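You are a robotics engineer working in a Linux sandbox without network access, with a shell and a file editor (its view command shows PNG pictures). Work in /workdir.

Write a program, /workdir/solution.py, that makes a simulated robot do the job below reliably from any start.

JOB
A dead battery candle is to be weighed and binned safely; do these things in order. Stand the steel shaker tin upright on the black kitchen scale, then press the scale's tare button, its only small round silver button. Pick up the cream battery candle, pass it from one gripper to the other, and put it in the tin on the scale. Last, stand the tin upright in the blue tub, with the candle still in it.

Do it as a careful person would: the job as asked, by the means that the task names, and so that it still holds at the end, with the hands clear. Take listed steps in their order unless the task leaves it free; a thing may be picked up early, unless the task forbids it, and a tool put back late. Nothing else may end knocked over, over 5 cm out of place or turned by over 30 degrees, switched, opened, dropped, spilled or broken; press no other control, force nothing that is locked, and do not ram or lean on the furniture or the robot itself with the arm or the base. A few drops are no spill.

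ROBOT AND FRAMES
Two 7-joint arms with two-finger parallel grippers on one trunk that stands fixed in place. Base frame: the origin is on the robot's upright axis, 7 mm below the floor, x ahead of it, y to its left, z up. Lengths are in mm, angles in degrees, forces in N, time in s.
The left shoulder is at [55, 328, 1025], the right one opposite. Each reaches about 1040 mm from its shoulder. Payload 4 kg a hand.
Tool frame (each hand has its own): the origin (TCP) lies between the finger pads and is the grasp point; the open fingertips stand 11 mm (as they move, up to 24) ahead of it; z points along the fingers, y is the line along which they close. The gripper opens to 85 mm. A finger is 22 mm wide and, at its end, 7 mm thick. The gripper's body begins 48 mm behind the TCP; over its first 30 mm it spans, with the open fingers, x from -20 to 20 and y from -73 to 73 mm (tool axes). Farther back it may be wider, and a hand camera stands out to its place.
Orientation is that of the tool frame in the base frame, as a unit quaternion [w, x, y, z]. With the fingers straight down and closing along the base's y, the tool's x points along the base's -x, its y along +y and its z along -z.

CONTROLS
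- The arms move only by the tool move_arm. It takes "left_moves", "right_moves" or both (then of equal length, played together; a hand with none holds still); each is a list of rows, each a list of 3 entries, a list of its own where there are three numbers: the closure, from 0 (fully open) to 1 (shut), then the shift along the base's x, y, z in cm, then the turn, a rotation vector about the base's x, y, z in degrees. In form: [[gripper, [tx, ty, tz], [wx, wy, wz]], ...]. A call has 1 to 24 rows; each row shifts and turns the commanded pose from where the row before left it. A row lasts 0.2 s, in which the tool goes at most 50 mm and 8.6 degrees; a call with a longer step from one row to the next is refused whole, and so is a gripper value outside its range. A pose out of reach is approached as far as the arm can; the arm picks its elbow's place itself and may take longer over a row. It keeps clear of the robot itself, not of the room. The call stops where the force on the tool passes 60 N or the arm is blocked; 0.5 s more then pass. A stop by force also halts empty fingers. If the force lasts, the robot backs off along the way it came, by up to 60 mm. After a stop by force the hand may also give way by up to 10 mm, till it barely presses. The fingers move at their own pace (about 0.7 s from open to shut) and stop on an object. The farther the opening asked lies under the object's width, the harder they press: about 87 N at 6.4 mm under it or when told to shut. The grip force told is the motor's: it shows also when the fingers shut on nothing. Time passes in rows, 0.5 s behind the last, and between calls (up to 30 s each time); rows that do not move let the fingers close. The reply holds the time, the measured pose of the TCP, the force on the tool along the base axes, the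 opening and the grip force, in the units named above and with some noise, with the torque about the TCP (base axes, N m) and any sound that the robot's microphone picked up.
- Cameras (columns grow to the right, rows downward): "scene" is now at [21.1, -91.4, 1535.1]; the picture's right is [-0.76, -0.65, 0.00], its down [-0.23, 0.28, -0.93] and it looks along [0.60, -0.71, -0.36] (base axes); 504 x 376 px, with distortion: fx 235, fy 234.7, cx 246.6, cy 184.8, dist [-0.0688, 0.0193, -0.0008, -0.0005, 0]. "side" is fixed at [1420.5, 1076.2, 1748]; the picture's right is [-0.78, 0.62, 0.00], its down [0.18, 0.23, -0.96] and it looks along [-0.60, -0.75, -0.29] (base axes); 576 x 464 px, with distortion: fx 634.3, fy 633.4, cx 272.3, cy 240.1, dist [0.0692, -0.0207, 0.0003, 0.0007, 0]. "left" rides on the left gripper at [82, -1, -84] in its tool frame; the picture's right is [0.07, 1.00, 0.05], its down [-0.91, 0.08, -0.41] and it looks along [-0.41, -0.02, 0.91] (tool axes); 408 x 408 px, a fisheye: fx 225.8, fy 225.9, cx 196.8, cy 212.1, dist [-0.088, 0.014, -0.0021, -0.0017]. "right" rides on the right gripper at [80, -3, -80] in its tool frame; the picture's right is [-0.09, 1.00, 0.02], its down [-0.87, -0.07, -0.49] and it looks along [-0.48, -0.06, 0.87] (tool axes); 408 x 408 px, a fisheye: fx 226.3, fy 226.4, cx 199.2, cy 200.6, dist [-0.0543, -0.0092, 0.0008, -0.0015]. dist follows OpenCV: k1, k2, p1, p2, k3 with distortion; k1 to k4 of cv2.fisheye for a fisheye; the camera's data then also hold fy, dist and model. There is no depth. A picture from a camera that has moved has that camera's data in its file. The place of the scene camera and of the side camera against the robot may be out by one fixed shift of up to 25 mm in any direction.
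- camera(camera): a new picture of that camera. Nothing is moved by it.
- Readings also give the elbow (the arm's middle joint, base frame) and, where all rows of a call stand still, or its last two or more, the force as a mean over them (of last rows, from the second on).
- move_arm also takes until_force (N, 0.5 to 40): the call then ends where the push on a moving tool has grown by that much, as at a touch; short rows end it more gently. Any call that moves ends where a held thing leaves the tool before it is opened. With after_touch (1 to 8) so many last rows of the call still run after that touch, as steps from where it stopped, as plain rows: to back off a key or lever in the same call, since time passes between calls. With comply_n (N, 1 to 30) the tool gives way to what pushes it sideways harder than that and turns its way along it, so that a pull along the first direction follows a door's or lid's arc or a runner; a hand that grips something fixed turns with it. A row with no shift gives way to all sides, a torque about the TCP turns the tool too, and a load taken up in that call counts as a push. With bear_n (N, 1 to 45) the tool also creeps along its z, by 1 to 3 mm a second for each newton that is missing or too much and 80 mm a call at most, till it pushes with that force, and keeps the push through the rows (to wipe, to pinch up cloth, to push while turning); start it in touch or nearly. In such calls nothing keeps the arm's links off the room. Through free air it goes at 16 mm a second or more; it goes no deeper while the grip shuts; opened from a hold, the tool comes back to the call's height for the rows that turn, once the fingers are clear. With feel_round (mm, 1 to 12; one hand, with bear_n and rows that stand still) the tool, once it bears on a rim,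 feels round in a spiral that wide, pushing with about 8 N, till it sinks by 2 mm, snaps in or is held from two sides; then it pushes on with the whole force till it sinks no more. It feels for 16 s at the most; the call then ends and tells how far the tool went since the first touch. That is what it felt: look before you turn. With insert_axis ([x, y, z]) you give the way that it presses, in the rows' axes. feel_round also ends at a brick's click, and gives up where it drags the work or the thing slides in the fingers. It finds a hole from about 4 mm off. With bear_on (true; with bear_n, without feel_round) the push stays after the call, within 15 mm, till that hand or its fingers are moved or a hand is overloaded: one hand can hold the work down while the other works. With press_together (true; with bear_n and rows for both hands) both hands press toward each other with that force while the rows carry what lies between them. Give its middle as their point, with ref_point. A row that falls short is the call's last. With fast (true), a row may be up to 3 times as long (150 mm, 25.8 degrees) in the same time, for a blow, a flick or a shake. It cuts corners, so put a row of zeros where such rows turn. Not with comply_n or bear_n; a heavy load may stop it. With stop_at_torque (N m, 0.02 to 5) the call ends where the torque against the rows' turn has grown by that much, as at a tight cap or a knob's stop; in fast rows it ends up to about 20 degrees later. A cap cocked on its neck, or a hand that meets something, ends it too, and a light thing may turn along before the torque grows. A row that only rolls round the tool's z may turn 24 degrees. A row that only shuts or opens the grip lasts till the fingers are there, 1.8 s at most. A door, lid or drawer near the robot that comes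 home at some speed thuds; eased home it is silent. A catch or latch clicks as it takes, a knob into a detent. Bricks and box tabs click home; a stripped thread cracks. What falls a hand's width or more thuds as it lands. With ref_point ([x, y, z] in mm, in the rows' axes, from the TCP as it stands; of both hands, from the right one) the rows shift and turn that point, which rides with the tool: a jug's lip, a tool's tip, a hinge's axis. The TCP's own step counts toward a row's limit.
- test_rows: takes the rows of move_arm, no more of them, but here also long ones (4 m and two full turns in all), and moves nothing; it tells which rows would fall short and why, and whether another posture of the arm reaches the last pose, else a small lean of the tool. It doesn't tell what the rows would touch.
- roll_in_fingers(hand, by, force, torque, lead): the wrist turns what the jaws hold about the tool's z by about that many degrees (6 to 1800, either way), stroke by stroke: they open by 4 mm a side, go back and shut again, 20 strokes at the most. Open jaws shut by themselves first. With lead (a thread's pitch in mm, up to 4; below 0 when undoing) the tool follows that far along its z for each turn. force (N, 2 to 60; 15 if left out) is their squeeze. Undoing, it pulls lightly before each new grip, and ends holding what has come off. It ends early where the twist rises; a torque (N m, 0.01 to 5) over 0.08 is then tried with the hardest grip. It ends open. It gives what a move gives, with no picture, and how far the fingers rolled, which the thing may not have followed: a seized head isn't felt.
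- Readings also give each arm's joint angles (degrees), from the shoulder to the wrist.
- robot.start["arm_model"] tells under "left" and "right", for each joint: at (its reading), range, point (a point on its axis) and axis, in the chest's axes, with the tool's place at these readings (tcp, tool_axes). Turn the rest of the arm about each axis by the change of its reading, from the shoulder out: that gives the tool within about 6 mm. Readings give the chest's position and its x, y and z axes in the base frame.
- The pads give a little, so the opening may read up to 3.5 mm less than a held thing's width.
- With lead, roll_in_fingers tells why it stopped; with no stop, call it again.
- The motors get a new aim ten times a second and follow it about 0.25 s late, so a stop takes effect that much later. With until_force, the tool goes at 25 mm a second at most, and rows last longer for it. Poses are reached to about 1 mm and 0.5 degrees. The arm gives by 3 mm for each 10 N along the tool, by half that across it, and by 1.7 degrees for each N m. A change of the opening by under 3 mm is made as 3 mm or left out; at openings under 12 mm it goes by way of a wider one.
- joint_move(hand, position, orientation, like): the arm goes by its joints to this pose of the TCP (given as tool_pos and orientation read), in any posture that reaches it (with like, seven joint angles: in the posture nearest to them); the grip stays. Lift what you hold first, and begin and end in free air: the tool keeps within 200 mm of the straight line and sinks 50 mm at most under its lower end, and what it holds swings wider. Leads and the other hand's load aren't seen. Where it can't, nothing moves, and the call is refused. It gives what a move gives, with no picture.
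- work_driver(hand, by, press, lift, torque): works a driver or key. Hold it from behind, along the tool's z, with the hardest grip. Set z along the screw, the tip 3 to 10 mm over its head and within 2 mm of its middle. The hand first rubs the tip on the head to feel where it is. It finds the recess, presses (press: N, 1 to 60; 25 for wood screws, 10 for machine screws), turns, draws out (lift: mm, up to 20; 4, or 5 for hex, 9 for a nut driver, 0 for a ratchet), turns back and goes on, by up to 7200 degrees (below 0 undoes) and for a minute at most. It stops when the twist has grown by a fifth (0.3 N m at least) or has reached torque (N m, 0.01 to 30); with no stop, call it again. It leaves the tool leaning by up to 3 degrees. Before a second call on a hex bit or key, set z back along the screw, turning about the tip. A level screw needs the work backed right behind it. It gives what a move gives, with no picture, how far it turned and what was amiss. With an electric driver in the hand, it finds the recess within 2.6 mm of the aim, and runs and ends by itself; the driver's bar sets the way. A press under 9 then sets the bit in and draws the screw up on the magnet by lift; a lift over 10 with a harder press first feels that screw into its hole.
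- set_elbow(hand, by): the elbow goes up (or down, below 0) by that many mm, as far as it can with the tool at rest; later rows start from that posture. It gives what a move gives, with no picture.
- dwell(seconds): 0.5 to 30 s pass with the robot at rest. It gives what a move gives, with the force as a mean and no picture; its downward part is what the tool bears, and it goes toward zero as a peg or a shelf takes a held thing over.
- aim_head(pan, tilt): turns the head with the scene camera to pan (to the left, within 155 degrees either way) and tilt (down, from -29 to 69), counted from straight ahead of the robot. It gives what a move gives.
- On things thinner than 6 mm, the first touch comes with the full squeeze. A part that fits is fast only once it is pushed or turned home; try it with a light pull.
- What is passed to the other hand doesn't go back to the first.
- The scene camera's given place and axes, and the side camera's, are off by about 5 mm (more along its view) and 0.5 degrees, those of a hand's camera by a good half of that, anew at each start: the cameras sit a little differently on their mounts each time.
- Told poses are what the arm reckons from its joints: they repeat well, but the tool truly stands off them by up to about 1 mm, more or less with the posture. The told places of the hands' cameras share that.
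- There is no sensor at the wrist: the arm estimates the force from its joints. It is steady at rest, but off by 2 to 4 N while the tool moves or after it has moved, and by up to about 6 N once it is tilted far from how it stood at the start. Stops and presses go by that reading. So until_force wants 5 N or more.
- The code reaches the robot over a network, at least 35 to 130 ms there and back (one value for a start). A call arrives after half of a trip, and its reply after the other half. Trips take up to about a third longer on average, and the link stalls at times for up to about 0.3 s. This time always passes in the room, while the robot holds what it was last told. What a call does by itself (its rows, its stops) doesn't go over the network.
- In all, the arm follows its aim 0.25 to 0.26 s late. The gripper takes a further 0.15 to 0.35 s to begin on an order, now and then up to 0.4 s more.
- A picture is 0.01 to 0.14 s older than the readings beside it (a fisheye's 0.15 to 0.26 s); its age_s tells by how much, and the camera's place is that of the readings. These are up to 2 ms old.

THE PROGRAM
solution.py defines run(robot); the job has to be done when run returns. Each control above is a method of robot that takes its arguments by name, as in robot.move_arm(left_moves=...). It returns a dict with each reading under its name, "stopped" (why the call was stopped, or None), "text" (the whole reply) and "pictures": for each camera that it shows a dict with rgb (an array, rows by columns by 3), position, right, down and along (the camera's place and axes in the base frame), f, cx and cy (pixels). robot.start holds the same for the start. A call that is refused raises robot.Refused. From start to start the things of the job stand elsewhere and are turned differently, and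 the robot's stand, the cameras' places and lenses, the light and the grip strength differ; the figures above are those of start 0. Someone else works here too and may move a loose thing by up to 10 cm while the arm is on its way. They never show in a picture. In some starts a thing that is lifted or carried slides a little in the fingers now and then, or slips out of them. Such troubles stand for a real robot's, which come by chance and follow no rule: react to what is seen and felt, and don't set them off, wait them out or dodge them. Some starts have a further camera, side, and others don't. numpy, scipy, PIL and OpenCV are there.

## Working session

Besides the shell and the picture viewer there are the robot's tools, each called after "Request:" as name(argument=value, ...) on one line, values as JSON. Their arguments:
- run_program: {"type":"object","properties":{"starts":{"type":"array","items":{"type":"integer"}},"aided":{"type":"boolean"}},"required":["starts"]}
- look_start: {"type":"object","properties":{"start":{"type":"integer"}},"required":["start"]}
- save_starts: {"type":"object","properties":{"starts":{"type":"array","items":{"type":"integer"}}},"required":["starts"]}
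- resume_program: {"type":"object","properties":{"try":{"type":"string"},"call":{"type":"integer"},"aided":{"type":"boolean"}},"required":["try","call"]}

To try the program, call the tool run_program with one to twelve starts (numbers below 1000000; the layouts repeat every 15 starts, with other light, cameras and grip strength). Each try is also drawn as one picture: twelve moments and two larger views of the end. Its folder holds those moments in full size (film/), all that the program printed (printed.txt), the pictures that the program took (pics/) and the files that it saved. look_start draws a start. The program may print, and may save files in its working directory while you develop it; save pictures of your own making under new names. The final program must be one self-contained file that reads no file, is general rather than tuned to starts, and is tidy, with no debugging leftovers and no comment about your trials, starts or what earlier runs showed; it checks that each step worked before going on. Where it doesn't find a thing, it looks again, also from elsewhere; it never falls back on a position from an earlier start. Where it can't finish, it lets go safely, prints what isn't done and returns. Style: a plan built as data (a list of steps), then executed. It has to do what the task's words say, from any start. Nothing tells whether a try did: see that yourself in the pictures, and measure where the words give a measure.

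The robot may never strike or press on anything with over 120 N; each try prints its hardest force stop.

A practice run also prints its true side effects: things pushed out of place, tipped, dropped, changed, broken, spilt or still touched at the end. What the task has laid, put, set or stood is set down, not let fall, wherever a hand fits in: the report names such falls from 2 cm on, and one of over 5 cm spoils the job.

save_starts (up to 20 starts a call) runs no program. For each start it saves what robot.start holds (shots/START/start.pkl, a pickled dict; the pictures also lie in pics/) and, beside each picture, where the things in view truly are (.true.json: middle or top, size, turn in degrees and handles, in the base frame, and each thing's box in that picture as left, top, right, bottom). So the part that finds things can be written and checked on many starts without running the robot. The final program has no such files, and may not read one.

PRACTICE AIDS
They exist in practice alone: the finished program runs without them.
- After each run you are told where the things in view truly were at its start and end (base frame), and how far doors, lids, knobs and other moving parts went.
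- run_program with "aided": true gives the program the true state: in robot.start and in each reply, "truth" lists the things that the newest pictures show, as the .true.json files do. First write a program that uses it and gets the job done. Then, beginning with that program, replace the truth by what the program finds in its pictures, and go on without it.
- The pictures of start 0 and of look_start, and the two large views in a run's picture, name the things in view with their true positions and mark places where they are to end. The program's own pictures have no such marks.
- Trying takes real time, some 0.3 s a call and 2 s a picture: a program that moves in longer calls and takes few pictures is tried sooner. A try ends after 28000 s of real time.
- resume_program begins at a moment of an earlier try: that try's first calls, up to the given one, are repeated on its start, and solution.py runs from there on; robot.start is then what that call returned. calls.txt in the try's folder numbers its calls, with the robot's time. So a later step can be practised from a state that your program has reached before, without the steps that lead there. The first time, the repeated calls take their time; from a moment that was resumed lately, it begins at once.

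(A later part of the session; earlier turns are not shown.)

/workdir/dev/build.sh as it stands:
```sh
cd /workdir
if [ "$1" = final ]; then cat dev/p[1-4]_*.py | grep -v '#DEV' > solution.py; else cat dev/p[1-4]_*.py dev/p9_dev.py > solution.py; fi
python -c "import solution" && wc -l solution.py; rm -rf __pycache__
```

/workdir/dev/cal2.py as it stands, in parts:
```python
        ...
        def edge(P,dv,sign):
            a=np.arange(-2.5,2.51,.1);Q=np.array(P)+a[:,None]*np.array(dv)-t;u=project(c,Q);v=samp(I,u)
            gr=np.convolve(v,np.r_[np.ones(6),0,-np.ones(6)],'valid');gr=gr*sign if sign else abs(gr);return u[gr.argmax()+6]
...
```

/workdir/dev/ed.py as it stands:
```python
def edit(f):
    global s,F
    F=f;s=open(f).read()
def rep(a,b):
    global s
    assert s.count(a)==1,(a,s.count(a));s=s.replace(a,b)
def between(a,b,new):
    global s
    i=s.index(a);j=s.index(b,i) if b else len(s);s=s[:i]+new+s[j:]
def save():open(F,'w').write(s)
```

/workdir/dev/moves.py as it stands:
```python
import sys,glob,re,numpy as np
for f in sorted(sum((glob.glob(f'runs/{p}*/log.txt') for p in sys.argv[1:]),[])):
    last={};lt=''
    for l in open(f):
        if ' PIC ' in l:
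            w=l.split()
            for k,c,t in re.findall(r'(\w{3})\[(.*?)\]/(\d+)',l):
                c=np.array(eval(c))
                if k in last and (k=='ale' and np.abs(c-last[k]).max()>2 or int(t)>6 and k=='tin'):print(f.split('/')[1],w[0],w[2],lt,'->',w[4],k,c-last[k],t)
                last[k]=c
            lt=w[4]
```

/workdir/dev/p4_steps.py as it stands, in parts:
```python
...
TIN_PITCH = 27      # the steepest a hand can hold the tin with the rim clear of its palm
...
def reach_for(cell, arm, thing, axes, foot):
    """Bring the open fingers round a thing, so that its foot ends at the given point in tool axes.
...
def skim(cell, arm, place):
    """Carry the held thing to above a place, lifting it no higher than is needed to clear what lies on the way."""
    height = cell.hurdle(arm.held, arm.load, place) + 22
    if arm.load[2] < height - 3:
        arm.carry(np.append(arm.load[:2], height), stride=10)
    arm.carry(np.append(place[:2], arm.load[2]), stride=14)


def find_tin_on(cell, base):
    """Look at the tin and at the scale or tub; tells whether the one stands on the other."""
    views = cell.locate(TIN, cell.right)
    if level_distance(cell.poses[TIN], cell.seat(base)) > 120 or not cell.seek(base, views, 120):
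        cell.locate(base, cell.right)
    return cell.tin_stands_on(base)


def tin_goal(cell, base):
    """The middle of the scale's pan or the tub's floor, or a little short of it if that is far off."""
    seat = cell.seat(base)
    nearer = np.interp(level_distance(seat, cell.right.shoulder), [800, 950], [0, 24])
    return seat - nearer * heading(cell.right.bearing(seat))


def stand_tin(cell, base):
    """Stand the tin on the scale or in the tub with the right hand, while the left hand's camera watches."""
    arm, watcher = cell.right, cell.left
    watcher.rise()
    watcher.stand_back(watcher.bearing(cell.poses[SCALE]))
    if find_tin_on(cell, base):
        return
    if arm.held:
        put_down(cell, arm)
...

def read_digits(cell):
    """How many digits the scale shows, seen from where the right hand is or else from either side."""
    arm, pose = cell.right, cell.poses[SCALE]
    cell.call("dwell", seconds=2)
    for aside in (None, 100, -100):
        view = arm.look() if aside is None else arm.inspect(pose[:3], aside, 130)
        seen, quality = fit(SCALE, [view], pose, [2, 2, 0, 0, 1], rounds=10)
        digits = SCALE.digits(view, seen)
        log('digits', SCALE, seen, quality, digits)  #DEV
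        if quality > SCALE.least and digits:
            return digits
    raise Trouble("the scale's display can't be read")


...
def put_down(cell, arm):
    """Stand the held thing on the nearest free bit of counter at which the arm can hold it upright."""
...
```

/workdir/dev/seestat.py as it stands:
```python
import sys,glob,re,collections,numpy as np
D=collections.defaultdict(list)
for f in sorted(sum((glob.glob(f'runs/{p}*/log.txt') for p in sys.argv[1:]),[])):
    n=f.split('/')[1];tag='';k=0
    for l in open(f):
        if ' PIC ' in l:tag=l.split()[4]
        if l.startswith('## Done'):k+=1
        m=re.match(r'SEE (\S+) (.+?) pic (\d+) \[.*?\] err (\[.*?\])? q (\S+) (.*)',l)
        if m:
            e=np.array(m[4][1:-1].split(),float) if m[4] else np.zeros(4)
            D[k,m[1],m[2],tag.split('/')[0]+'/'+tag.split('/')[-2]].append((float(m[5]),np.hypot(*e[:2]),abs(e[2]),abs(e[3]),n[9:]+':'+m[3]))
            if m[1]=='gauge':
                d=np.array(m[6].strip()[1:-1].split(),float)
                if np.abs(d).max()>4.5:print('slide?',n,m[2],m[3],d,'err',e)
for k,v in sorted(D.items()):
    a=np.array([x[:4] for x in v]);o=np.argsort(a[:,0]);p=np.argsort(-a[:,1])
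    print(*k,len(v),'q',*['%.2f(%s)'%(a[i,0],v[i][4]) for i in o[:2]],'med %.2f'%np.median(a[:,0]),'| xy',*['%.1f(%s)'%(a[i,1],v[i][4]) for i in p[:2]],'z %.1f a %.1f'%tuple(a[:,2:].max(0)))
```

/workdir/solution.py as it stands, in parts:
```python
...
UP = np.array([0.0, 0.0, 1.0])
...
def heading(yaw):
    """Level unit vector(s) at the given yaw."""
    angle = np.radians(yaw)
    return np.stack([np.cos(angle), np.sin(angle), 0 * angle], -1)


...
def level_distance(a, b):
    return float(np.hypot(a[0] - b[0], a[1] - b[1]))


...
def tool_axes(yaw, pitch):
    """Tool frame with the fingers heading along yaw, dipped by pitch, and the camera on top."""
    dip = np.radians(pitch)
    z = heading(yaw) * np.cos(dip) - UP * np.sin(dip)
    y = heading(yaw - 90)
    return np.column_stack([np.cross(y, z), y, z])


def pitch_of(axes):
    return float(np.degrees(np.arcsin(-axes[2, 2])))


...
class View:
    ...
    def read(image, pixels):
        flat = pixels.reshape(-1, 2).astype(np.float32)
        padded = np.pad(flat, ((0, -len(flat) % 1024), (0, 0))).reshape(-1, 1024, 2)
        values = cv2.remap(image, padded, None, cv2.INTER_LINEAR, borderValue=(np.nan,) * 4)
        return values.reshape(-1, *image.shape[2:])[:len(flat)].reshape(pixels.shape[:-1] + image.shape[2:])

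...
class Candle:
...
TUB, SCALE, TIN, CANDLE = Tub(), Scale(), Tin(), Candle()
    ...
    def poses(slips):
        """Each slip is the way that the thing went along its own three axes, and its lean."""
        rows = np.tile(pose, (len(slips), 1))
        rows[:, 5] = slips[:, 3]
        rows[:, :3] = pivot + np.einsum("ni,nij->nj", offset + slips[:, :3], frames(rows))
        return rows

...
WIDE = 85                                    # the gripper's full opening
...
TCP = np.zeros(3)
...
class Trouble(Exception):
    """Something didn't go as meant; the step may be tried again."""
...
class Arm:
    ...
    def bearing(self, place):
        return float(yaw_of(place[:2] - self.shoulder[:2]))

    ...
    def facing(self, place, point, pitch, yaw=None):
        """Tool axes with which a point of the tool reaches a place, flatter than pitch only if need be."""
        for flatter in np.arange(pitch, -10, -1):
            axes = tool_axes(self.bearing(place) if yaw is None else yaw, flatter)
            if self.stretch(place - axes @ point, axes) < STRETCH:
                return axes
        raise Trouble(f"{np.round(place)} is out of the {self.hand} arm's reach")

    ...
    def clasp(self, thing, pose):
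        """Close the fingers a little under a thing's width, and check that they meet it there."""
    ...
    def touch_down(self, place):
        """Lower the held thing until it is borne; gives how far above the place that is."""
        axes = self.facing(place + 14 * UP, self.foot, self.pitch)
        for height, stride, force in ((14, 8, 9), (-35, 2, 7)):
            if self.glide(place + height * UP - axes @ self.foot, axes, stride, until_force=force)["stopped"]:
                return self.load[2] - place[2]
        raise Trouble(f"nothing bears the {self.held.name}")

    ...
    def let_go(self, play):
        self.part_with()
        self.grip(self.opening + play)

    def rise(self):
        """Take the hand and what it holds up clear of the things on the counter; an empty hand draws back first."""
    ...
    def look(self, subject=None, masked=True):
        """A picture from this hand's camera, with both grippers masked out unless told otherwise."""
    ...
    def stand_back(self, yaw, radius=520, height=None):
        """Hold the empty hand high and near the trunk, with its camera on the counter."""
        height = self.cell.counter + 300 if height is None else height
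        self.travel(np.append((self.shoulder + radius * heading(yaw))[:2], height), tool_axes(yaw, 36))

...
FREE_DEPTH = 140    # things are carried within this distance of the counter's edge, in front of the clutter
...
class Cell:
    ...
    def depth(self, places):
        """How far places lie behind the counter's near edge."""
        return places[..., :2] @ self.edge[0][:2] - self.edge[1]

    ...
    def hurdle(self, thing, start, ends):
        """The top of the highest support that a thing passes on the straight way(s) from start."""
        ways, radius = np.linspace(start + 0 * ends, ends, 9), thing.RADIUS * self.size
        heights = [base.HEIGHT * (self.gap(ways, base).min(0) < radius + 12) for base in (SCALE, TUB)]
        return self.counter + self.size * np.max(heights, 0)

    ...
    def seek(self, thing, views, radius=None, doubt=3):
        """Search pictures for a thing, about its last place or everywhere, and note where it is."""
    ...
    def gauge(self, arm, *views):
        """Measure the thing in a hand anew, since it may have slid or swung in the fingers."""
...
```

Request:
run_program(starts=[101,100,112,113,114,115,116,117,118,119,120,121], aided=true)

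```text
start 101: the program ran to its end; ended at 416 s after 328 calls; force stops 0; side effects: none; picture: runs/020_start101/film.png
truly, at the start (base frame, mm): small shaker tin middle [832.0, -435.0, 1015.0], turned 73.0 degrees; kitchen scale pan top [859.0, -219.0, 970.0], turned -83.0 degrees; kitchen scale tare button middle [769.0, -282.0, 971.0], slid to -0.0 (shut 0.0, open 2.0); battery candle middle [860.0, 143.0, 991.0], turned 143.0 degrees; blue tub top [864.0, -601.0, 957.0], turned 177.0 degrees
truly, at the end (base frame, mm): small shaker tin middle [857.0, -598.0, 1018.0], turned 61.0 degrees; kitchen scale pan top [859.0, -219.0, 970.0], turned -83.0 degrees; kitchen scale tare button middle [769.0, -282.0, 971.0], slid to -0.0 (shut 0.0, open 2.0); battery candle middle [856.0, -598.0, 999.0], turned 59.0 degrees; blue tub top [864.0, -601.0, 957.0], turned 177.0 degrees; blue tub middle [864.0, -601.0, 986.0], turned 177.0 degrees
truly, parts that move: kitchen scale tare button slides from 0 (shut) to 2 (open) mm: -0 at the start, -0 to 0.8 on the way, -0 at the end; first candle button slides from 0 (shut) to 3 (open) mm: -0 at the start, -0 to -0 on the way, -0 at the end
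Trying to pass the candle to the other hand: too little of the candle stands out of the left hand 8 steps 328 calls 69 pics 416.0 s

start 100: the program ran to its end; ended at 362 s after 267 calls; force stops 0; side effects: none; picture: runs/020_start100/film.png
truly, at the start (base frame, mm): small shaker tin middle [811.0, -414.0, 1031.0], turned -41.0 degrees; kitchen scale pan top [836.0, -200.0, 987.0], turned -97.0 degrees; kitchen scale tare button middle [732.0, -240.0, 988.0], slid to -0.0 (shut 0.0, open 2.0); battery candle middle [730.0, 82.0, 1008.0], turned -147.0 degrees; blue tub top [777.0, -785.0, 974.0], turned -7.0 degrees
truly, at the end (base frame, mm): small shaker tin middle [769.0, -782.0, 1035.0], turned -69.0 degrees; kitchen scale pan top [836.0, -200.0, 987.0], turned -97.0 degrees; kitchen scale tare button middle [732.0, -240.0, 988.0], slid to -0.0 (shut 0.0, open 2.0); battery candle middle [773.0, -783.0, 1015.0], turned 98.0 degrees; blue tub top [777.0, -785.0, 974.0], turned -7.0 degrees; blue tub middle [777.0, -785.0, 1003.0], turned -7.0 degrees
truly, parts that move: kitchen scale tare button slides from 0 (shut) to 2 (open) mm: -0 at the start, -0 to 1.1 on the way, -0 at the end; first candle button slides from 0 (shut) to 3 (open) mm: -0 at the start, -0 to -0 on the way, -0 at the end
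 8 steps 267 calls 61 pics 361.6 s

start 112: the program ran to its end; ended at 376 s after 280 calls; force stops 0; side effects: none; picture: runs/020_start112/film.png
truly, at the start (base frame, mm): small shaker tin middle [837.0, -399.0, 1007.0], turned 99.0 degrees; kitchen scale pan top [812.0, -231.0, 964.0], turned -97.0 degrees; kitchen scale tare button middle [710.0, -269.0, 965.0], slid to -0.0 (shut 0.0, open 2.0); battery candle middle [790.0, 140.0, 984.0], turned -130.0 degrees; blue tub top [803.0, -646.0, 951.0], turned -23.0 degrees
truly, at the end (base frame, mm): small shaker tin middle [801.0, -648.0, 1011.0], turned 82.0 degrees; kitchen scale pan top [812.0, -231.0, 964.0], turned -97.0 degrees; kitchen scale tare button middle [710.0, -269.0, 965.0], slid to -0.0 (shut 0.0, open 2.0); battery candle middle [801.0, -647.0, 991.0], turned 124.0 degrees; blue tub top [803.0, -646.0, 951.0], turned -23.0 degrees; blue tub middle [803.0, -646.0, 979.0], turned -23.0 degrees; three sided menu stand middle [938.0, 519.0, 1042.0], turned -20.0 degrees
truly, parts that move: kitchen scale tare button slides from 0 (shut) to 2 (open) mm: -0 at the start, -0 to -0 on the way, -0 at the end; first candle button slides from 0 (shut) to 3 (open) mm: -0 at the start, -0 to -0 on the way, -0 at the end
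 8 steps 280 calls 60 pics 375.6 s

start 113: the program ran to its end; ended at 350 s after 274 calls; force stops 0; side effects: none; picture: runs/020_start113/film.png
truly, at the start (base frame, mm): small shaker tin middle [784.0, -309.0, 1121.0], turned -68.0 degrees; kitchen scale pan top [904.0, -94.0, 1072.0], turned -92.0 degrees; kitchen scale tare button middle [794.0, -146.0, 1073.0], slid to -0.0 (shut 0.0, open 2.0); battery candle middle [953.0, 258.0, 1095.0], turned -116.0 degrees
truly, at the end (base frame, mm): small shaker tin middle [908.0, -656.0, 1125.0], turned -88.0 degrees; kitchen scale pan top [904.0, -94.0, 1072.0], turned -92.0 degrees; kitchen scale tare button middle [794.0, -146.0, 1073.0], slid to -0.0 (shut 0.0, open 2.0); battery candle middle [910.0, -653.0, 1103.0], turned 144.0 degrees
truly, parts that move: kitchen scale tare button slides from 0 (shut) to 2 (open) mm: -0 at the start, -0 to 1.4 on the way, -0 at the end; first candle button slides from 0 (shut) to 3 (open) mm: -0 at the start, -0 to -0 on the way, -0 at the end
 8 steps 274 calls 62 pics 349.8 s

start 114: the program ran to its end; ended at 402 s after 306 calls; force stops 0; side effects: none; picture: runs/020_start114/film.png
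truly, at the start (base frame, mm): small shaker tin middle [303.0, -799.0, 1169.0], turned -148.0 degrees; kitchen scale pan top [530.0, -754.0, 1118.0], turned -150.0 degrees; battery candle middle [750.0, -468.0, 1142.0], turned 0.0 degrees; kitchen scale middle [520.0, -737.0, 1108.0], turned -150.0 degrees; blue tub middle [181.0, -1039.0, 1136.0], turned -158.0 degrees
truly, at the end (base frame, mm): small shaker tin middle [181.0, -1037.0, 1173.0], turned -165.0 degrees; kitchen scale pan top [530.0, -754.0, 1118.0], turned -150.0 degrees; battery candle middle [180.0, -1039.0, 1150.0], turned -117.0 degrees; first candle button middle [170.0, -1034.0, 1170.0], slid to -0.0 (shut 0.0, open 3.0); blue tub middle [181.0, -1039.0, 1136.0], turned -158.0 degrees; kitchen scale middle [520.0, -737.0, 1108.0], turned -150.0 degrees
truly, parts that move: kitchen scale tare button slides from 0 (shut) to 2 (open) mm: -0 at the start, -0 to -0 on the way, -0 at the end; first candle button slides from 0 (shut) to 3 (open) mm: -0 at the start, -0 to -0 on the way, -0 at the end
 8 steps 306 calls 69 pics 402.1 s

start 115: the program ran to its end; ended at 367 s after 279 calls; force stops 0; side effects: none; picture: runs/020_start115/film.png
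truly, at the start (base frame, mm): small shaker tin middle [811.0, -414.0, 1031.0], turned -41.0 degrees; kitchen scale pan top [836.0, -200.0, 987.0], turned -97.0 degrees; kitchen scale tare button middle [732.0, -240.0, 988.0], slid to -0.0 (shut 0.0, open 2.0); battery candle middle [730.0, 82.0, 1008.0], turned -147.0 degrees; blue tub top [777.0, -785.0, 974.0], turned -7.0 degrees
truly, at the end (base frame, mm): small shaker tin middle [770.0, -781.0, 1035.0], turned -78.0 degrees; kitchen scale pan top [836.0, -200.0, 987.0], turned -97.0 degrees; kitchen scale tare button middle [732.0, -240.0, 988.0], slid to -0.0 (shut 0.0, open 2.0); battery candle middle [767.0, -777.0, 1015.0], turned 109.0 degrees; blue tub top [777.0, -785.0, 974.0], turned -7.0 degrees; blue tub middle [777.0, -785.0, 1003.0], turned -7.0 degrees
truly, parts that move: kitchen scale tare button slides from 0 (shut) to 2 (open) mm: -0 at the start, -0 to 1.9 on the way, -0 at the end; first candle button slides from 0 (shut) to 3 (open) mm: -0 at the start, -0 to -0 on the way, -0 at the end
 8 steps 279 calls 65 pics 366.9 s

start 116: the program ran to its end; ended at 342 s after 270 calls; force stops 0; side effects: none; picture: runs/020_start116/film.png
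truly, at the start (base frame, mm): small shaker tin middle [832.0, -435.0, 1015.0], turned 73.0 degrees; kitchen scale pan top [859.0, -219.0, 970.0], turned -83.0 degrees; kitchen scale tare button middle [769.0, -282.0, 971.0], slid to -0.0 (shut 0.0, open 2.0); battery candle middle [860.0, 143.0, 991.0], turned 143.0 degrees; blue tub top [864.0, -601.0, 957.0], turned 177.0 degrees
truly, at the end (base frame, mm): small shaker tin middle [856.0, -598.0, 1018.0], turned 61.0 degrees; kitchen scale pan top [859.0, -219.0, 970.0], turned -83.0 degrees; kitchen scale tare button middle [769.0, -282.0, 971.0], slid to -0.0 (shut 0.0, open 2.0); battery candle middle [856.0, -598.0, 999.0], turned 32.0 degrees; blue tub top [864.0, -601.0, 957.0], turned 177.0 degrees; first candle button middle [861.0, -606.0, 1016.0], slid to -0.0 (shut 0.0, open 3.0); blue tub middle [864.0, -601.0, 986.0], turned 177.0 degrees
truly, parts that move: kitchen scale tare button slides from 0 (shut) to 2 (open) mm: -0 at the start, -0 to 1.9 on the way, -0 at the end; first candle button slides from 0 (shut) to 3 (open) mm: -0 at the start, -0 to -0 on the way, -0 at the end
 8 steps 270 calls 60 pics 341.6 s

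start 117: the program ran to its end; ended at 379 s after 277 calls; force stops 0; side effects: none; picture: runs/020_start117/film.png
truly, at the start (base frame, mm): small shaker tin middle [901.0, -417.0, 1141.0], turned 164.0 degrees; kitchen scale pan top [890.0, -248.0, 1092.0], turned -76.0 degrees; kitchen scale tare button middle [799.0, -331.0, 1093.0], slid to -0.0 (shut 0.0, open 2.0); battery candle middle [878.0, 96.0, 1115.0], turned 86.0 degrees; blue tub top [870.0, -768.0, 1077.0], turned 157.0 degrees
truly, at the end (base frame, mm): small shaker tin middle [855.0, -758.0, 1145.0], turned 137.0 degrees; kitchen scale pan top [890.0, -248.0, 1092.0], turned -76.0 degrees; kitchen scale tare button middle [799.0, -331.0, 1093.0], slid to -0.0 (shut 0.0, open 2.0); battery candle middle [856.0, -758.0, 1123.0], turned -18.0 degrees; blue tub top [870.0, -768.0, 1077.0], turned 157.0 degrees
truly, parts that move: kitchen scale tare button slides from 0 (shut) to 2 (open) mm: -0 at the start, -0 to 0.9 on the way, -0 at the end; first candle button slides from 0 (shut) to 3 (open) mm: -0 at the start, -0 to -0 on the way, -0 at the end
 8 steps 277 calls 61 pics 378.6 s

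start 118: the program ran to its end; ended at 377 s after 282 calls; force stops 0; side effects: none; picture: runs/020_start118/film.png
truly, at the start (base frame, mm): small shaker tin middle [827.0, -275.0, 992.0], turned -144.0 degrees; kitchen scale pan top [883.0, -71.0, 949.0], turned -78.0 degrees; kitchen scale tare button middle [800.0, -141.0, 950.0], slid to -0.0 (shut 0.0, open 2.0); battery candle middle [865.0, 255.0, 969.0], turned 79.0 degrees; blue tub top [867.0, -530.0, 936.0], turned -14.0 degrees
truly, at the end (base frame, mm): small shaker tin middle [864.0, -527.0, 996.0], turned -163.0 degrees; kitchen scale pan top [883.0, -71.0, 949.0], turned -78.0 degrees; kitchen scale tare button middle [800.0, -141.0, 950.0], slid to -0.0 (shut 0.0, open 2.0); battery candle middle [863.0, -524.0, 977.0], turned -30.0 degrees; blue tub top [867.0, -530.0, 936.0], turned -14.0 degrees; first candle button middle [858.0, -532.0, 994.0], slid to -0.0 (shut 0.0, open 3.0)
truly, parts that move: kitchen scale tare button slides from 0 (shut) to 2 (open) mm: -0 at the start, -0 to 0.3 on the way, -0 at the end; first candle button slides from 0 (shut) to 3 (open) mm: -0 at the start, -0 to -0 on the way, -0 at the end
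 8 steps 282 calls 64 pics 376.9 s

start 119: the program ran to its end; ended at 364 s after 277 calls; force stops 0; side effects: none; picture: runs/020_start119/film.png
truly, at the start (base frame, mm): small shaker tin middle [877.0, -240.0, 1154.0], turned 152.0 degrees; kitchen scale pan top [928.0, -63.0, 1104.0], turned -102.0 degrees; kitchen scale tare button middle [807.0, -97.0, 1105.0], slid to -0.0 (shut 0.0, open 2.0); battery candle middle [885.0, 132.0, 1128.0], turned 124.0 degrees
truly, at the end (base frame, mm): small shaker tin middle [911.0, -582.0, 1159.0], turned 120.0 degrees; kitchen scale pan top [928.0, -63.0, 1104.0], turned -102.0 degrees; kitchen scale tare button middle [807.0, -97.0, 1105.0], slid to -0.0 (shut 0.0, open 2.0); battery candle middle [913.0, -583.0, 1136.0], turned 0.0 degrees; first candle button middle [913.0, -594.0, 1156.0], slid to -0.0 (shut 0.0, open 3.0)
truly, parts that move: kitchen scale tare button slides from 0 (shut) to 2 (open) mm: -0 at the start, -0 to -0 on the way, -0 at the end; first candle button slides from 0 (shut) to 3 (open) mm: -0 at the start, -0 to -0 on the way, -0 at the end
 8 steps 277 calls 61 pics 364.2 s

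start 120: the program ran to its end; ended at 360 s after 265 calls; force stops 0; side effects: none; picture: runs/020_start120/film.png
truly, at the start (base frame, mm): small shaker tin middle [428.0, -933.0, 1147.0], turned 160.0 degrees; kitchen scale pan top [504.0, -756.0, 1098.0], turned -149.0 degrees; kitchen scale tare button middle [398.0, -692.0, 1099.0], slid to -0.0 (shut 0.0, open 2.0); battery candle middle [684.0, -413.0, 1121.0], turned 61.0 degrees; blue tub top [115.0, -1033.0, 1083.0], turned 91.0 degrees; first candle button middle [693.0, -418.0, 1140.0], slid to -0.0 (shut 0.0, open 3.0); kitchen scale middle [494.0, -740.0, 1088.0], turned -149.0 degrees
truly, at the end (base frame, mm): small shaker tin middle [115.0, -1036.0, 1151.0], turned 133.0 degrees; kitchen scale pan top [504.0, -756.0, 1098.0], turned -149.0 degrees; kitchen scale tare button middle [398.0, -692.0, 1099.0], slid to -0.0 (shut 0.0, open 2.0); battery candle middle [119.0, -1037.0, 1129.0], turned -76.0 degrees; blue tub top [115.0, -1033.0, 1083.0], turned 91.0 degrees; syrup bottle middle [416.0, -1048.0, 1210.0], turned -156.0 degrees; kitchen scale middle [494.0, -740.0, 1088.0], turned -149.0 degrees; bitters bottle middle [577.0, -941.0, 1158.0], turned -100.0 degrees; first candle button middle [109.0, -1040.0, 1149.0], slid to -0.0 (shut 0.0, open 3.0); syrup bottle middle [509.0, -1097.0, 1210.0], turned -69.0 degrees; bitters bottle middle [639.0, -883.0, 1158.0], turned -138.0 degrees; blue tub middle [115.0, -1033.0, 1115.0], turned 91.0 degrees
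truly, parts that move: kitchen scale tare button slides from 0 (shut) to 2 (open) mm: -0 at the start, -0 to 1.9 on the way, -0 at the end; first candle button slides from 0 (shut) to 3 (open) mm: -0 at the start, -0 to -0 on the way, -0 at the end
 8 steps 265 calls 61 pics 359.8 s

start 121: the program ran to its end; ended at 367 s after 273 calls; force stops 0; side effects: none; picture: runs/020_start121/film.png
truly, at the start (base frame, mm): small shaker tin middle [877.0, -306.0, 1030.0], turned 170.0 degrees; kitchen scale pan top [988.0, -86.0, 985.0], turned -95.0 degrees; kitchen scale tare button middle [885.0, -128.0, 986.0], slid to -0.0 (shut 0.0, open 2.0); battery candle middle [919.0, 327.0, 1006.0], turned 43.0 degrees; blue tub top [951.0, -588.0, 972.0], turned 117.0 degrees
truly, at the end (base frame, mm): small shaker tin middle [931.0, -581.0, 1034.0], turned 149.0 degrees; kitchen scale pan top [988.0, -86.0, 985.0], turned -95.0 degrees; kitchen scale tare button middle [885.0, -128.0, 986.0], slid to -0.0 (shut 0.0, open 2.0); battery candle middle [934.0, -583.0, 1014.0], turned -82.0 degrees
truly, parts that move: kitchen scale tare button slides from 0 (shut) to 2 (open) mm: -0 at the start, -0 to 0.2 on the way, -0 at the end; first candle button slides from 0 (shut) to 3 (open) mm: -0 at the start, -0 to -0 on the way, -0 at the end
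 8 steps 273 calls 61 pics 367.2 s
```

```bash
cd /workdir && export OMP_NUM_THREADS=1; python dev/seestat.py 020 | cut -c1-170 | grep -E "slide|gauge| tin |candle"; python dev/moves.py 020; grep -n "SEE clasp candle" -A10 runs/020_start101/log.txt | cut -c1-200 | head -12
```

```text
slide? 020_start101 candle 36 [ -0.3  -0.1 -16.7   0. ] err [ 0.  -0.4  0.7 -0.2]
slide? 020_start112 tin 52 [-17.   -0.1  -8.7  10.2] err [-9.1 -0.   7.1 21.3]
slide? 020_start115 tin 18 [ -5.1   0.  -37.3  -9.6] err [13.1  4.   3.4  0.3]
0 seek candle find_things/inspect 12 q 0.56(115:8) 0.60(100:8) med 0.65 | xy 3.8(116:8) 3.4(115:8) z 6.7 a 0.0
0 seek tin find_things/inspect 12 q 0.46(118:8) 0.47(120:8) med 0.52 | xy 66.2(113:8) 2.5(121:8) z 4.5 a 0.0
1 clasp tin stand_tin/reach_for 12 q 17.70(101:17) 26.80(120:17) med 43.30 | xy 3.1(121:17) 2.3(120:17) z 4.0 a 0.0
1 confirm tin stand_tin/reach_for 60 q 0.50(121:17) 0.56(114:17) med 0.68 | xy 3.3(120:14) 3.2(113:14) z 4.0 a 0.0
1 gauge tin stand_tin/stand_tin 25 q 0.40(115:18) 0.45(115:19) med 0.66 | xy 13.7(115:18) 4.5(119:18) z 3.9 a 3.3
1 seek tin stand_tin/inspect 24 q 0.47(115:23) 0.52(115:10) med 0.59 | xy 3.1(121:10) 2.7(121:23) z 3.1 a 0.0
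2 seek tin press_tare/inspect 12 q 0.43(115:27) 0.50(120:25) med 0.53 | xy 2.9(116:25) 2.2(121:25) z 1.9 a 0.0
3 clasp candle pick_up_candle/reach_for 12 q 17.70(101:34) 19.40(120:34) med 31.65 | xy 3.0(116:34) 2.7(118:36) z 4.0 a 0.0
3 confirm candle pick_up_candle/reach_for 65 q 0.64(117:33) 0.64(117:32) med 0.69 | xy 4.2(116:32) 4.0(116:33) z 4.0 a 0.0
3 seek candle pick_up_candle/inspect 14 q 0.56(115:31) 0.61(100:29) med 0.70 | xy 2.7(118:31) 2.5(120:29) z 3.8 a 0.0
3 turn candle pick_up_candle/inspect 12 q 0.00(100:29) 0.00(101:29) med 0.00 | xy 3.2(118:31) 2.6(115:31) z 4.0 a 0.0
4 clasp candle <genexpr>/reach_for 1 q 18.00(101:43) med 18.00 | xy 0.6(101:43) z 0.7 a 0.0
4 clasp candle pass_candle/pass_candle 12 q 17.50(101:45) 21.20(120:36) med 32.50 | xy 1.8(116:36) 1.1(112:36) z 2.7 a 1.6
4 confirm candle <genexpr>/reach_for 5 q 0.69(101:41) 0.71(101:42) med 0.74 | xy 0.9(101:41) 0.9(101:42) z 0.7 a 0.0
4 gauge candle pass_candle/pass_candle 13 q 0.48(121:36) 0.50(113:37) med 0.60 | xy 1.6(116:36) 1.1(112:36) z 3.1 a 1.6
4 seek candle <genexpr>/inspect 1 q 0.69(101:38) med 0.69 | xy 0.3(101:38) z 0.3 a 0.0
4 turn candle <genexpr>/inspect 1 q 0.00(101:38) med 0.00 | xy 0.4(101:38) z 0.7 a 0.0
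5 confirm tin put_candle_in_tin/lower_into_tin 24 q 0.32(112:39) 0.42(101:48) med 0.59 | xy 2.8(113:38) 2.8(116:37) z 4.1 a 0.0
5 digits scale put_candle_in_tin/read_digits 12 q 0.36(115:42) 0.39(117:40) med 0.44 | xy 3.1(118:42) 2.1(113:41) z 4.0 a 1.8
5 seek scale put_candle_in_tin/inspect 14 q 0.28(118:44) 0.33(115:44) med 0.43 | xy 6.4(118:44) 4.1(121:42) z 7.5 a 1.5
5 seek tin put_candle_in_tin/inspect 12 q 0.45(115:44) 0.51(100:42) med 0.53 | xy 2.7(116:42) 2.6(121:42) z 1.6 a 0.0
6 clasp tin stand_tin/reach_for 12 q 17.30(101:60) 22.90(115:55) med 39.10 | xy 2.2(116:51) 1.9(101:60) z 4.1 a 0.0
6 confirm tin stand_tin/reach_for 60 q 0.44(114:60) 0.49(121:51) med 0.62 | xy 3.8(113:49) 3.5(113:50) z 4.1 a 0.0
6 gauge tin stand_tin/stand_tin 55 q 0.64(118:56) 0.65(113:53) med 0.73 | xy 9.1(112:52) 3.7(116:52) z 7.1 a 21.3
6 seek tin stand_tin/inspect 24 q 0.45(115:48) 0.52(100:44) med 0.56 | xy 3.0(121:44) 2.8(116:44) z 2.4 a 0.0
020_start112 247 52 stand_tin/reach_for/look -> stand_tin/look tin [ -31 -104   12] 11
020_start115 63 18 stand_tin/reach_for/look -> stand_tin/look tin [-13 104   5] 10
126:SEE clasp candle pic 34 [860.2 142.3 953.3] err [ 0.2 -0.7 -0.7  0. ] q 17.70 -0.5
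127-143 pick_up_candle/carry/move/glide l 180.9 [844.8, 144.9, 995.4] q [13, 44, 0, 90, 0, -25, 0] F [0.6, -2.6, -5.3] op 38.9 17.8  
128-## Done: pick up the candle
129-145 pass_candle/carry/move/glide l 182.8 [844.6, 145.1, 1004.6] q [12, 43, 0, 90, 0, -24, 0] F [-0.2, -1.2, -4.8] op 38.9 17.4  
130-147 pass_candle/carry/move/glide l 186.0 [802.9, 121.1, 1005.0] q [-32, 70, -74, 83, 63, 7, 5] F [2.1, -1.2, -3.7] op 38.9 17.3  
131-149 pass_candle/travel r 189.6 [686.5, 41.5, 1141.7] q [24, 31, 0, 61, -20, 49, 30] F [1.9, -3.1, -0.3] op 85.1 0.0  
132-150 pass_candle/grip r 191.1 [686.6, 41.1, 1141.9] q [24, 31, 0, 61, -20, 49, 30] F [2.0, -3.1, -0.2] op 55.3 0.0  
133-152 pass_candle/move/glide r 193.9 [785.8, 86.8, 1073.5] q [24, 51, 1, 36, -19, 54, 28] F [1.4, -1.7, 1.6] op 55.3 0.0  
134-154 PIC 35 left pass_candle/look tin[858, -218, 1031]/0 dle[810, 113, 1003]/0 ale[843, -221, 962]/0
135-155 PIC 36 right pass_candle/look tin[858, -218, 1031]/0 dle[810, 113, 1003]/0 ale[843, -221, 962]/0
136-SEE gauge candle pic 36 [810.  112.6 966.7] err [ 0.  -0.4  0.7 -0.2] q 0.67 [ -0.3  -0.1 -16.7   0. ]
--
```

```bash
cd /workdir && export OMP_NUM_THREADS=1; grep -E "PIC [0-9] |PIC 10 |seek tin" runs/020_start113/log.txt | cut -c1-170 | head -14; grep -n "SEE clasp tin" -A16 runs/020_start115/log.txt | cut -c1-200 | head -18
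```

```text
3 PIC 0 right find_things/survey/look tin[784, -309, 1121]/0 dle[953, 258, 1095]/0
6 PIC 1 left find_things/survey/look tin[784, -309, 1121]/0 dle[953, 258, 1095]/0
9 PIC 2 right find_things/survey/look tin[784, -309, 1121]/0 dle[953, 258, 1095]/0
10 PIC 3 scene find_things/find_counter tin[784, -309, 1121]/0 dle[953, 258, 1095]/0
13 PIC 4 right find_things/survey/look tin[784, -309, 1121]/0 dle[953, 258, 1095]/0 ale[886, -93, 1063]/0
16 PIC 5 left find_things/survey/look tin[784, -309, 1121]/0 dle[953, 258, 1095]/0 ale[886, -93, 1063]/0
19 PIC 6 right find_things/survey/look tin[784, -309, 1121]/0 dle[953, 258, 1095]/0 ale[886, -93, 1063]/0
22 PIC 7 right find_things/find_scale/inspect/look tin[784, -309, 1121]/0 dle[953, 258, 1095]/0 ale[886, -93, 1063]/0
25 PIC 8 right find_things/find_scale/inspect/look tin[828, -359, 1121]/0 dle[953, 258, 1095]/0 ale[886, -93, 1063]/0
SEE seek tin pic 8 [ 784.6 -309.  1054.4] err [-43.4  50.    1.4   0. ] q 0.50 True
29 PIC 9 right stand_tin/find_tin_on/locate/inspect/look tin[828, -359, 1121]/0 dle[953, 258, 1095]/0 ale[886, -93, 1063]/0
32 PIC 10 right stand_tin/find_tin_on/locate/inspect/look tin[828, -359, 1121]/0 dle[953, 258, 1095]/0 ale[886, -93, 1063]/0
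SEE seek tin pic 10 [ 829.8 -358.  1054.3] err [1.8 1.  1.3 0. ] q 0.64 True
SEE seek tin pic 24 [ 892.9  -96.7 1073.3] err [0.9 1.3 1.3 0. ] q 0.59 True
54:SEE clasp tin pic 17 [ 811.7 -413.1  968.6] err [ 0.7  0.9 -1.4  0. ] q 40.30 0.2
55-59 stand_tin/skim/carry/move/glide r 87.9 [804.5, -412.2, 1092.9] q [-7, 28, 0, 91, -2, -3, 2] F [0.1, -2.0, -3.0] op 69.9 52.6  
56-61 stand_tin/skim/carry/move/glide r 91.2 [808.9, -306.5, 1093.2] q [2, 28, 0, 91, -3, -3, 2] F [1.4, -0.6, -2.6] op 70.5 55.7  
57-63 PIC 18 right stand_tin/look tin[798, -310, 1036]/10 dle[730, 82, 1008]/0 ale[819, -198, 979]/0
58-SEE gauge tin pic 18 [ 811.1 -306.   970.4] err [13.1  4.   3.4  0.3] q 0.40 [ -5.1   0.  -37.3  -9.6]
59-64 stand_tin/skim/carry/move/glide r 94.2 [830.4, -305.6, 1129.1] q [2, 31, 2, 71, -2, 24, 2] F [1.1, -1.9, -3.0] op 70.5 56.3  
60-66 stand_tin/skim/carry/move/glide r 97.8 [855.4, -196.0, 1128.9] q [9, 36, 0, 62, -1, 27, 1] F [1.0, -1.4, -3.2] op 70.5 55.6  
61-68 PIC 19 right stand_tin/look tin[836, -203, 1074]/3 dle[730, 82, 1008]/0 ale[819, -198, 979]/0
62-SEE gauge tin pic 19 [ 836.7 -198.9 1007.5] err [ 0.7  4.1 -2.5  3.1] q 0.45 [-0.   0.3  0.3 -0. ]
63-69 PIC 20 right stand_tin/look tin[836, -203, 1074]/3 dle[730, 82, 1008]/0 ale[819, -198, 979]/0
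64-70 PIC 21 left stand_tin/look tin[836, -203, 1074]/3 dle[730, 82, 1008]/0 ale[819, -198, 979]/0
65-SEE seek scale pic 21 [ 742.8 -187.7  968.6] err [ 4.  -0.5 -1.4 -0.8] q 0.37 True
66-71 stand_tin/skim/carry/move/glide r 100.5 [855.5, -195.8, 1129.7] q [9, 36, 0, 62, -1, 27, 1] F [0.6, -0.9, -3.2] op 70.5 56.4  
67-73 stand_tin/touch_down/glide r 102.7 [855.9, -195.6, 1121.2] q [9, 36, 0, 63, -1, 26, 1] F [1.5, -0.9, -1.7] op 70.5 55.4  
68-74 stand_tin/touch_down/glide r 106.1 [855.5, -195.8, 1104.3] q [9, 36, 0, 66, -1, 23, 0] F [1.8, -1.0, -0.3] op 70.5 56.4 stopped in row 14 (right hand): the force on the tool changed by as much a
69-75 stand_tin/let_go/grip r 107.5 [855.5, -195.8, 1104.3] q [10, 36, 1, 66, -1, 22, 0] F [1.0, -1.4, -1.1] op 85.1 0.0  
70-77 stand_tin/find_tin_on/locate/inspect/rise/move/glide r 110.5 [803.7, -203.2, 1143.2] q [10, 28, 1, 74, -1, 23, 0] F [2.3, -1.0, -1.5] op 85.1 0.1  
--
```

```bash
cd /workdir && export OMP_NUM_THREADS=1 && cp solution.py dev/old/solution_020.py && python - <<'E'
exec(open('dev/ed.py').read())
edit('dev/p4_steps.py')
between('def stand_tin(','def read_digits(','''def take_tin(cell, arm, goal):
    """Grasp the tin higher than the tub's wall, as steeply as the arm's reach allows at both ends of its way."""
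    tin, height = cell.poses[TIN][:3], TUB.HEIGHT * cell.size + 19
    ends = [np.append(place[:2], cell.hurdle(TIN, tin, goal) + 30 + height) for place in (tin, goal)]
    axes = tool_axes(arm.bearing(tin), min(pitch_of(arm.facing(end, TCP, TIN_PITCH)) for end in ends))
    reach_for(cell, arm, TIN, axes, (7 * heading(arm.bearing(tin)) - height * UP) @ axes)
    arm.clasp(TIN, cell.poses[TIN])


def bring_tin(cell, arm, goal):
    """Carry the tin in short legs in front of the clutter, and see after each how it sits in the fingers."""
    route = np.linspace(arm.load, goal, int(level_distance(arm.load, goal) / 120) + 2)[1:]
    route[:-1] -= np.maximum(cell.depth(route[:-1]) - FREE_DEPTH, 0)[:, None] * cell.edge[0]
    for place in route:
        skim(cell, arm, place)
        cell.gauge(arm, arm.look(arm.position, masked=False))


def stand_tin(cell, base):
    """Stand the tin on the scale or in the tub with the right hand, while the left hand's camera watches."""
    arm, watcher = cell.right, cell.left
    watcher.rise()
    watcher.stand_back(watcher.bearing(cell.poses[SCALE]))
    if find_tin_on(cell, base):
        return
    if arm.held:
        put_down(cell, arm)
    goal = tin_goal(cell, base)
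    take_tin(cell, arm, goal)
    bring_tin(cell, arm, goal)
    seen = cell.seek(base, [arm.look(), watcher.look()], 120, doubt=0)
    if seen and level_distance(tin_goal(cell, base), goal) > 25:
        goal = tin_goal(cell, base)
    skim(cell, arm, goal)
    if arm.pitch - pitch_of(arm.facing(goal + 14 * UP, arm.foot, arm.pitch)) > 8:
        raise Trouble("the tin has swung too far in the fingers to be stood there")
    if abs(arm.touch_down(goal)) > 11:
        raise Trouble(f"the tin is borne by something other than the {base.name}")
    arm.let_go(WIDE)
    if not find_tin_on(cell, base):
        raise Trouble(f"the tin doesn't stand as it should on the {base.name}")


''')
save()
E
sh dev/build.sh final; awk 'length>120{print FILENAME": "FNR}' solution.py; grep -n -E "log\(|DEV|open\(|truth|pickle|search\.all" solution.py; python -m pyflakes solution.py 2>&1 | head; sed -n '/^def reach_for/,/^def take_tin/p' solution.py
```

```text
1250 solution.py
53:    weights = np.log(samples / 4 + 0.5) - np.log(np.arange(samples // 4) + 1)
93:        self.log = np.log(rgb + 12)
python3.13: No module named pyflakes
def reach_for(cell, arm, thing, axes, foot):
    """Bring the open fingers round a thing, so that its foot ends at the given point in tool axes.

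    From just above the thing's top the hand goes in short stages, and looks after each whether it is still there.
    """
    yaw, grasp = yaw_of(axes[:, 2]), -axes @ foot
    above = thing.TOP * cell.size + 24 - grasp[2]
    start = cell.poses[thing][:3] + grasp - 95 * heading(yaw)
    arm.rise()
    arm.travel(np.append(start[:2], cell.hover), tool_axes(yaw, min(pitch_of(axes), 35)))
    for gap, share in APPROACH:
        pose = cell.poses[thing]
        arm.move(pose[:3] + grasp - gap * heading(yaw) + share * above * UP, axes, **({} if share == 1 else GENTLY))
        cell.confirm(thing, arm.look(spot(pose, thing.focus), masked=False))
    arm.move(cell.poses[thing][:3] + grasp, axes, stride=5)


def skim(cell, arm, place):
    """Carry the held thing to above a place, lifting it no higher than is needed to clear what lies on the way."""
    height = cell.hurdle(arm.held, arm.load, place) + 22
    if arm.load[2] < height - 3:
        arm.carry(np.append(arm.load[:2], height), stride=10)
    arm.carry(np.append(place[:2], arm.load[2]), stride=14)


def find_tin_on(cell, base):
    """Look at the tin and at the scale or tub; tells whether the one stands on the other."""
    views = cell.locate(TIN, cell.right)
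    if level_distance(cell.poses[TIN], cell.seat(base)) > 120 or not cell.seek(base, views, 120):
        cell.locate(base, cell.right)
    return cell.tin_stands_on(base)


def tin_goal(cell, base):
    """The middle of the scale's pan or the tub's floor, or a little short of it if that is far off."""
    seat = cell.seat(base)
    nearer = np.interp(level_distance(seat, cell.right.shoulder), [800, 950], [0, 24])
    return seat - nearer * heading(cell.right.bearing(seat))


def take_tin(cell, arm, goal):
```

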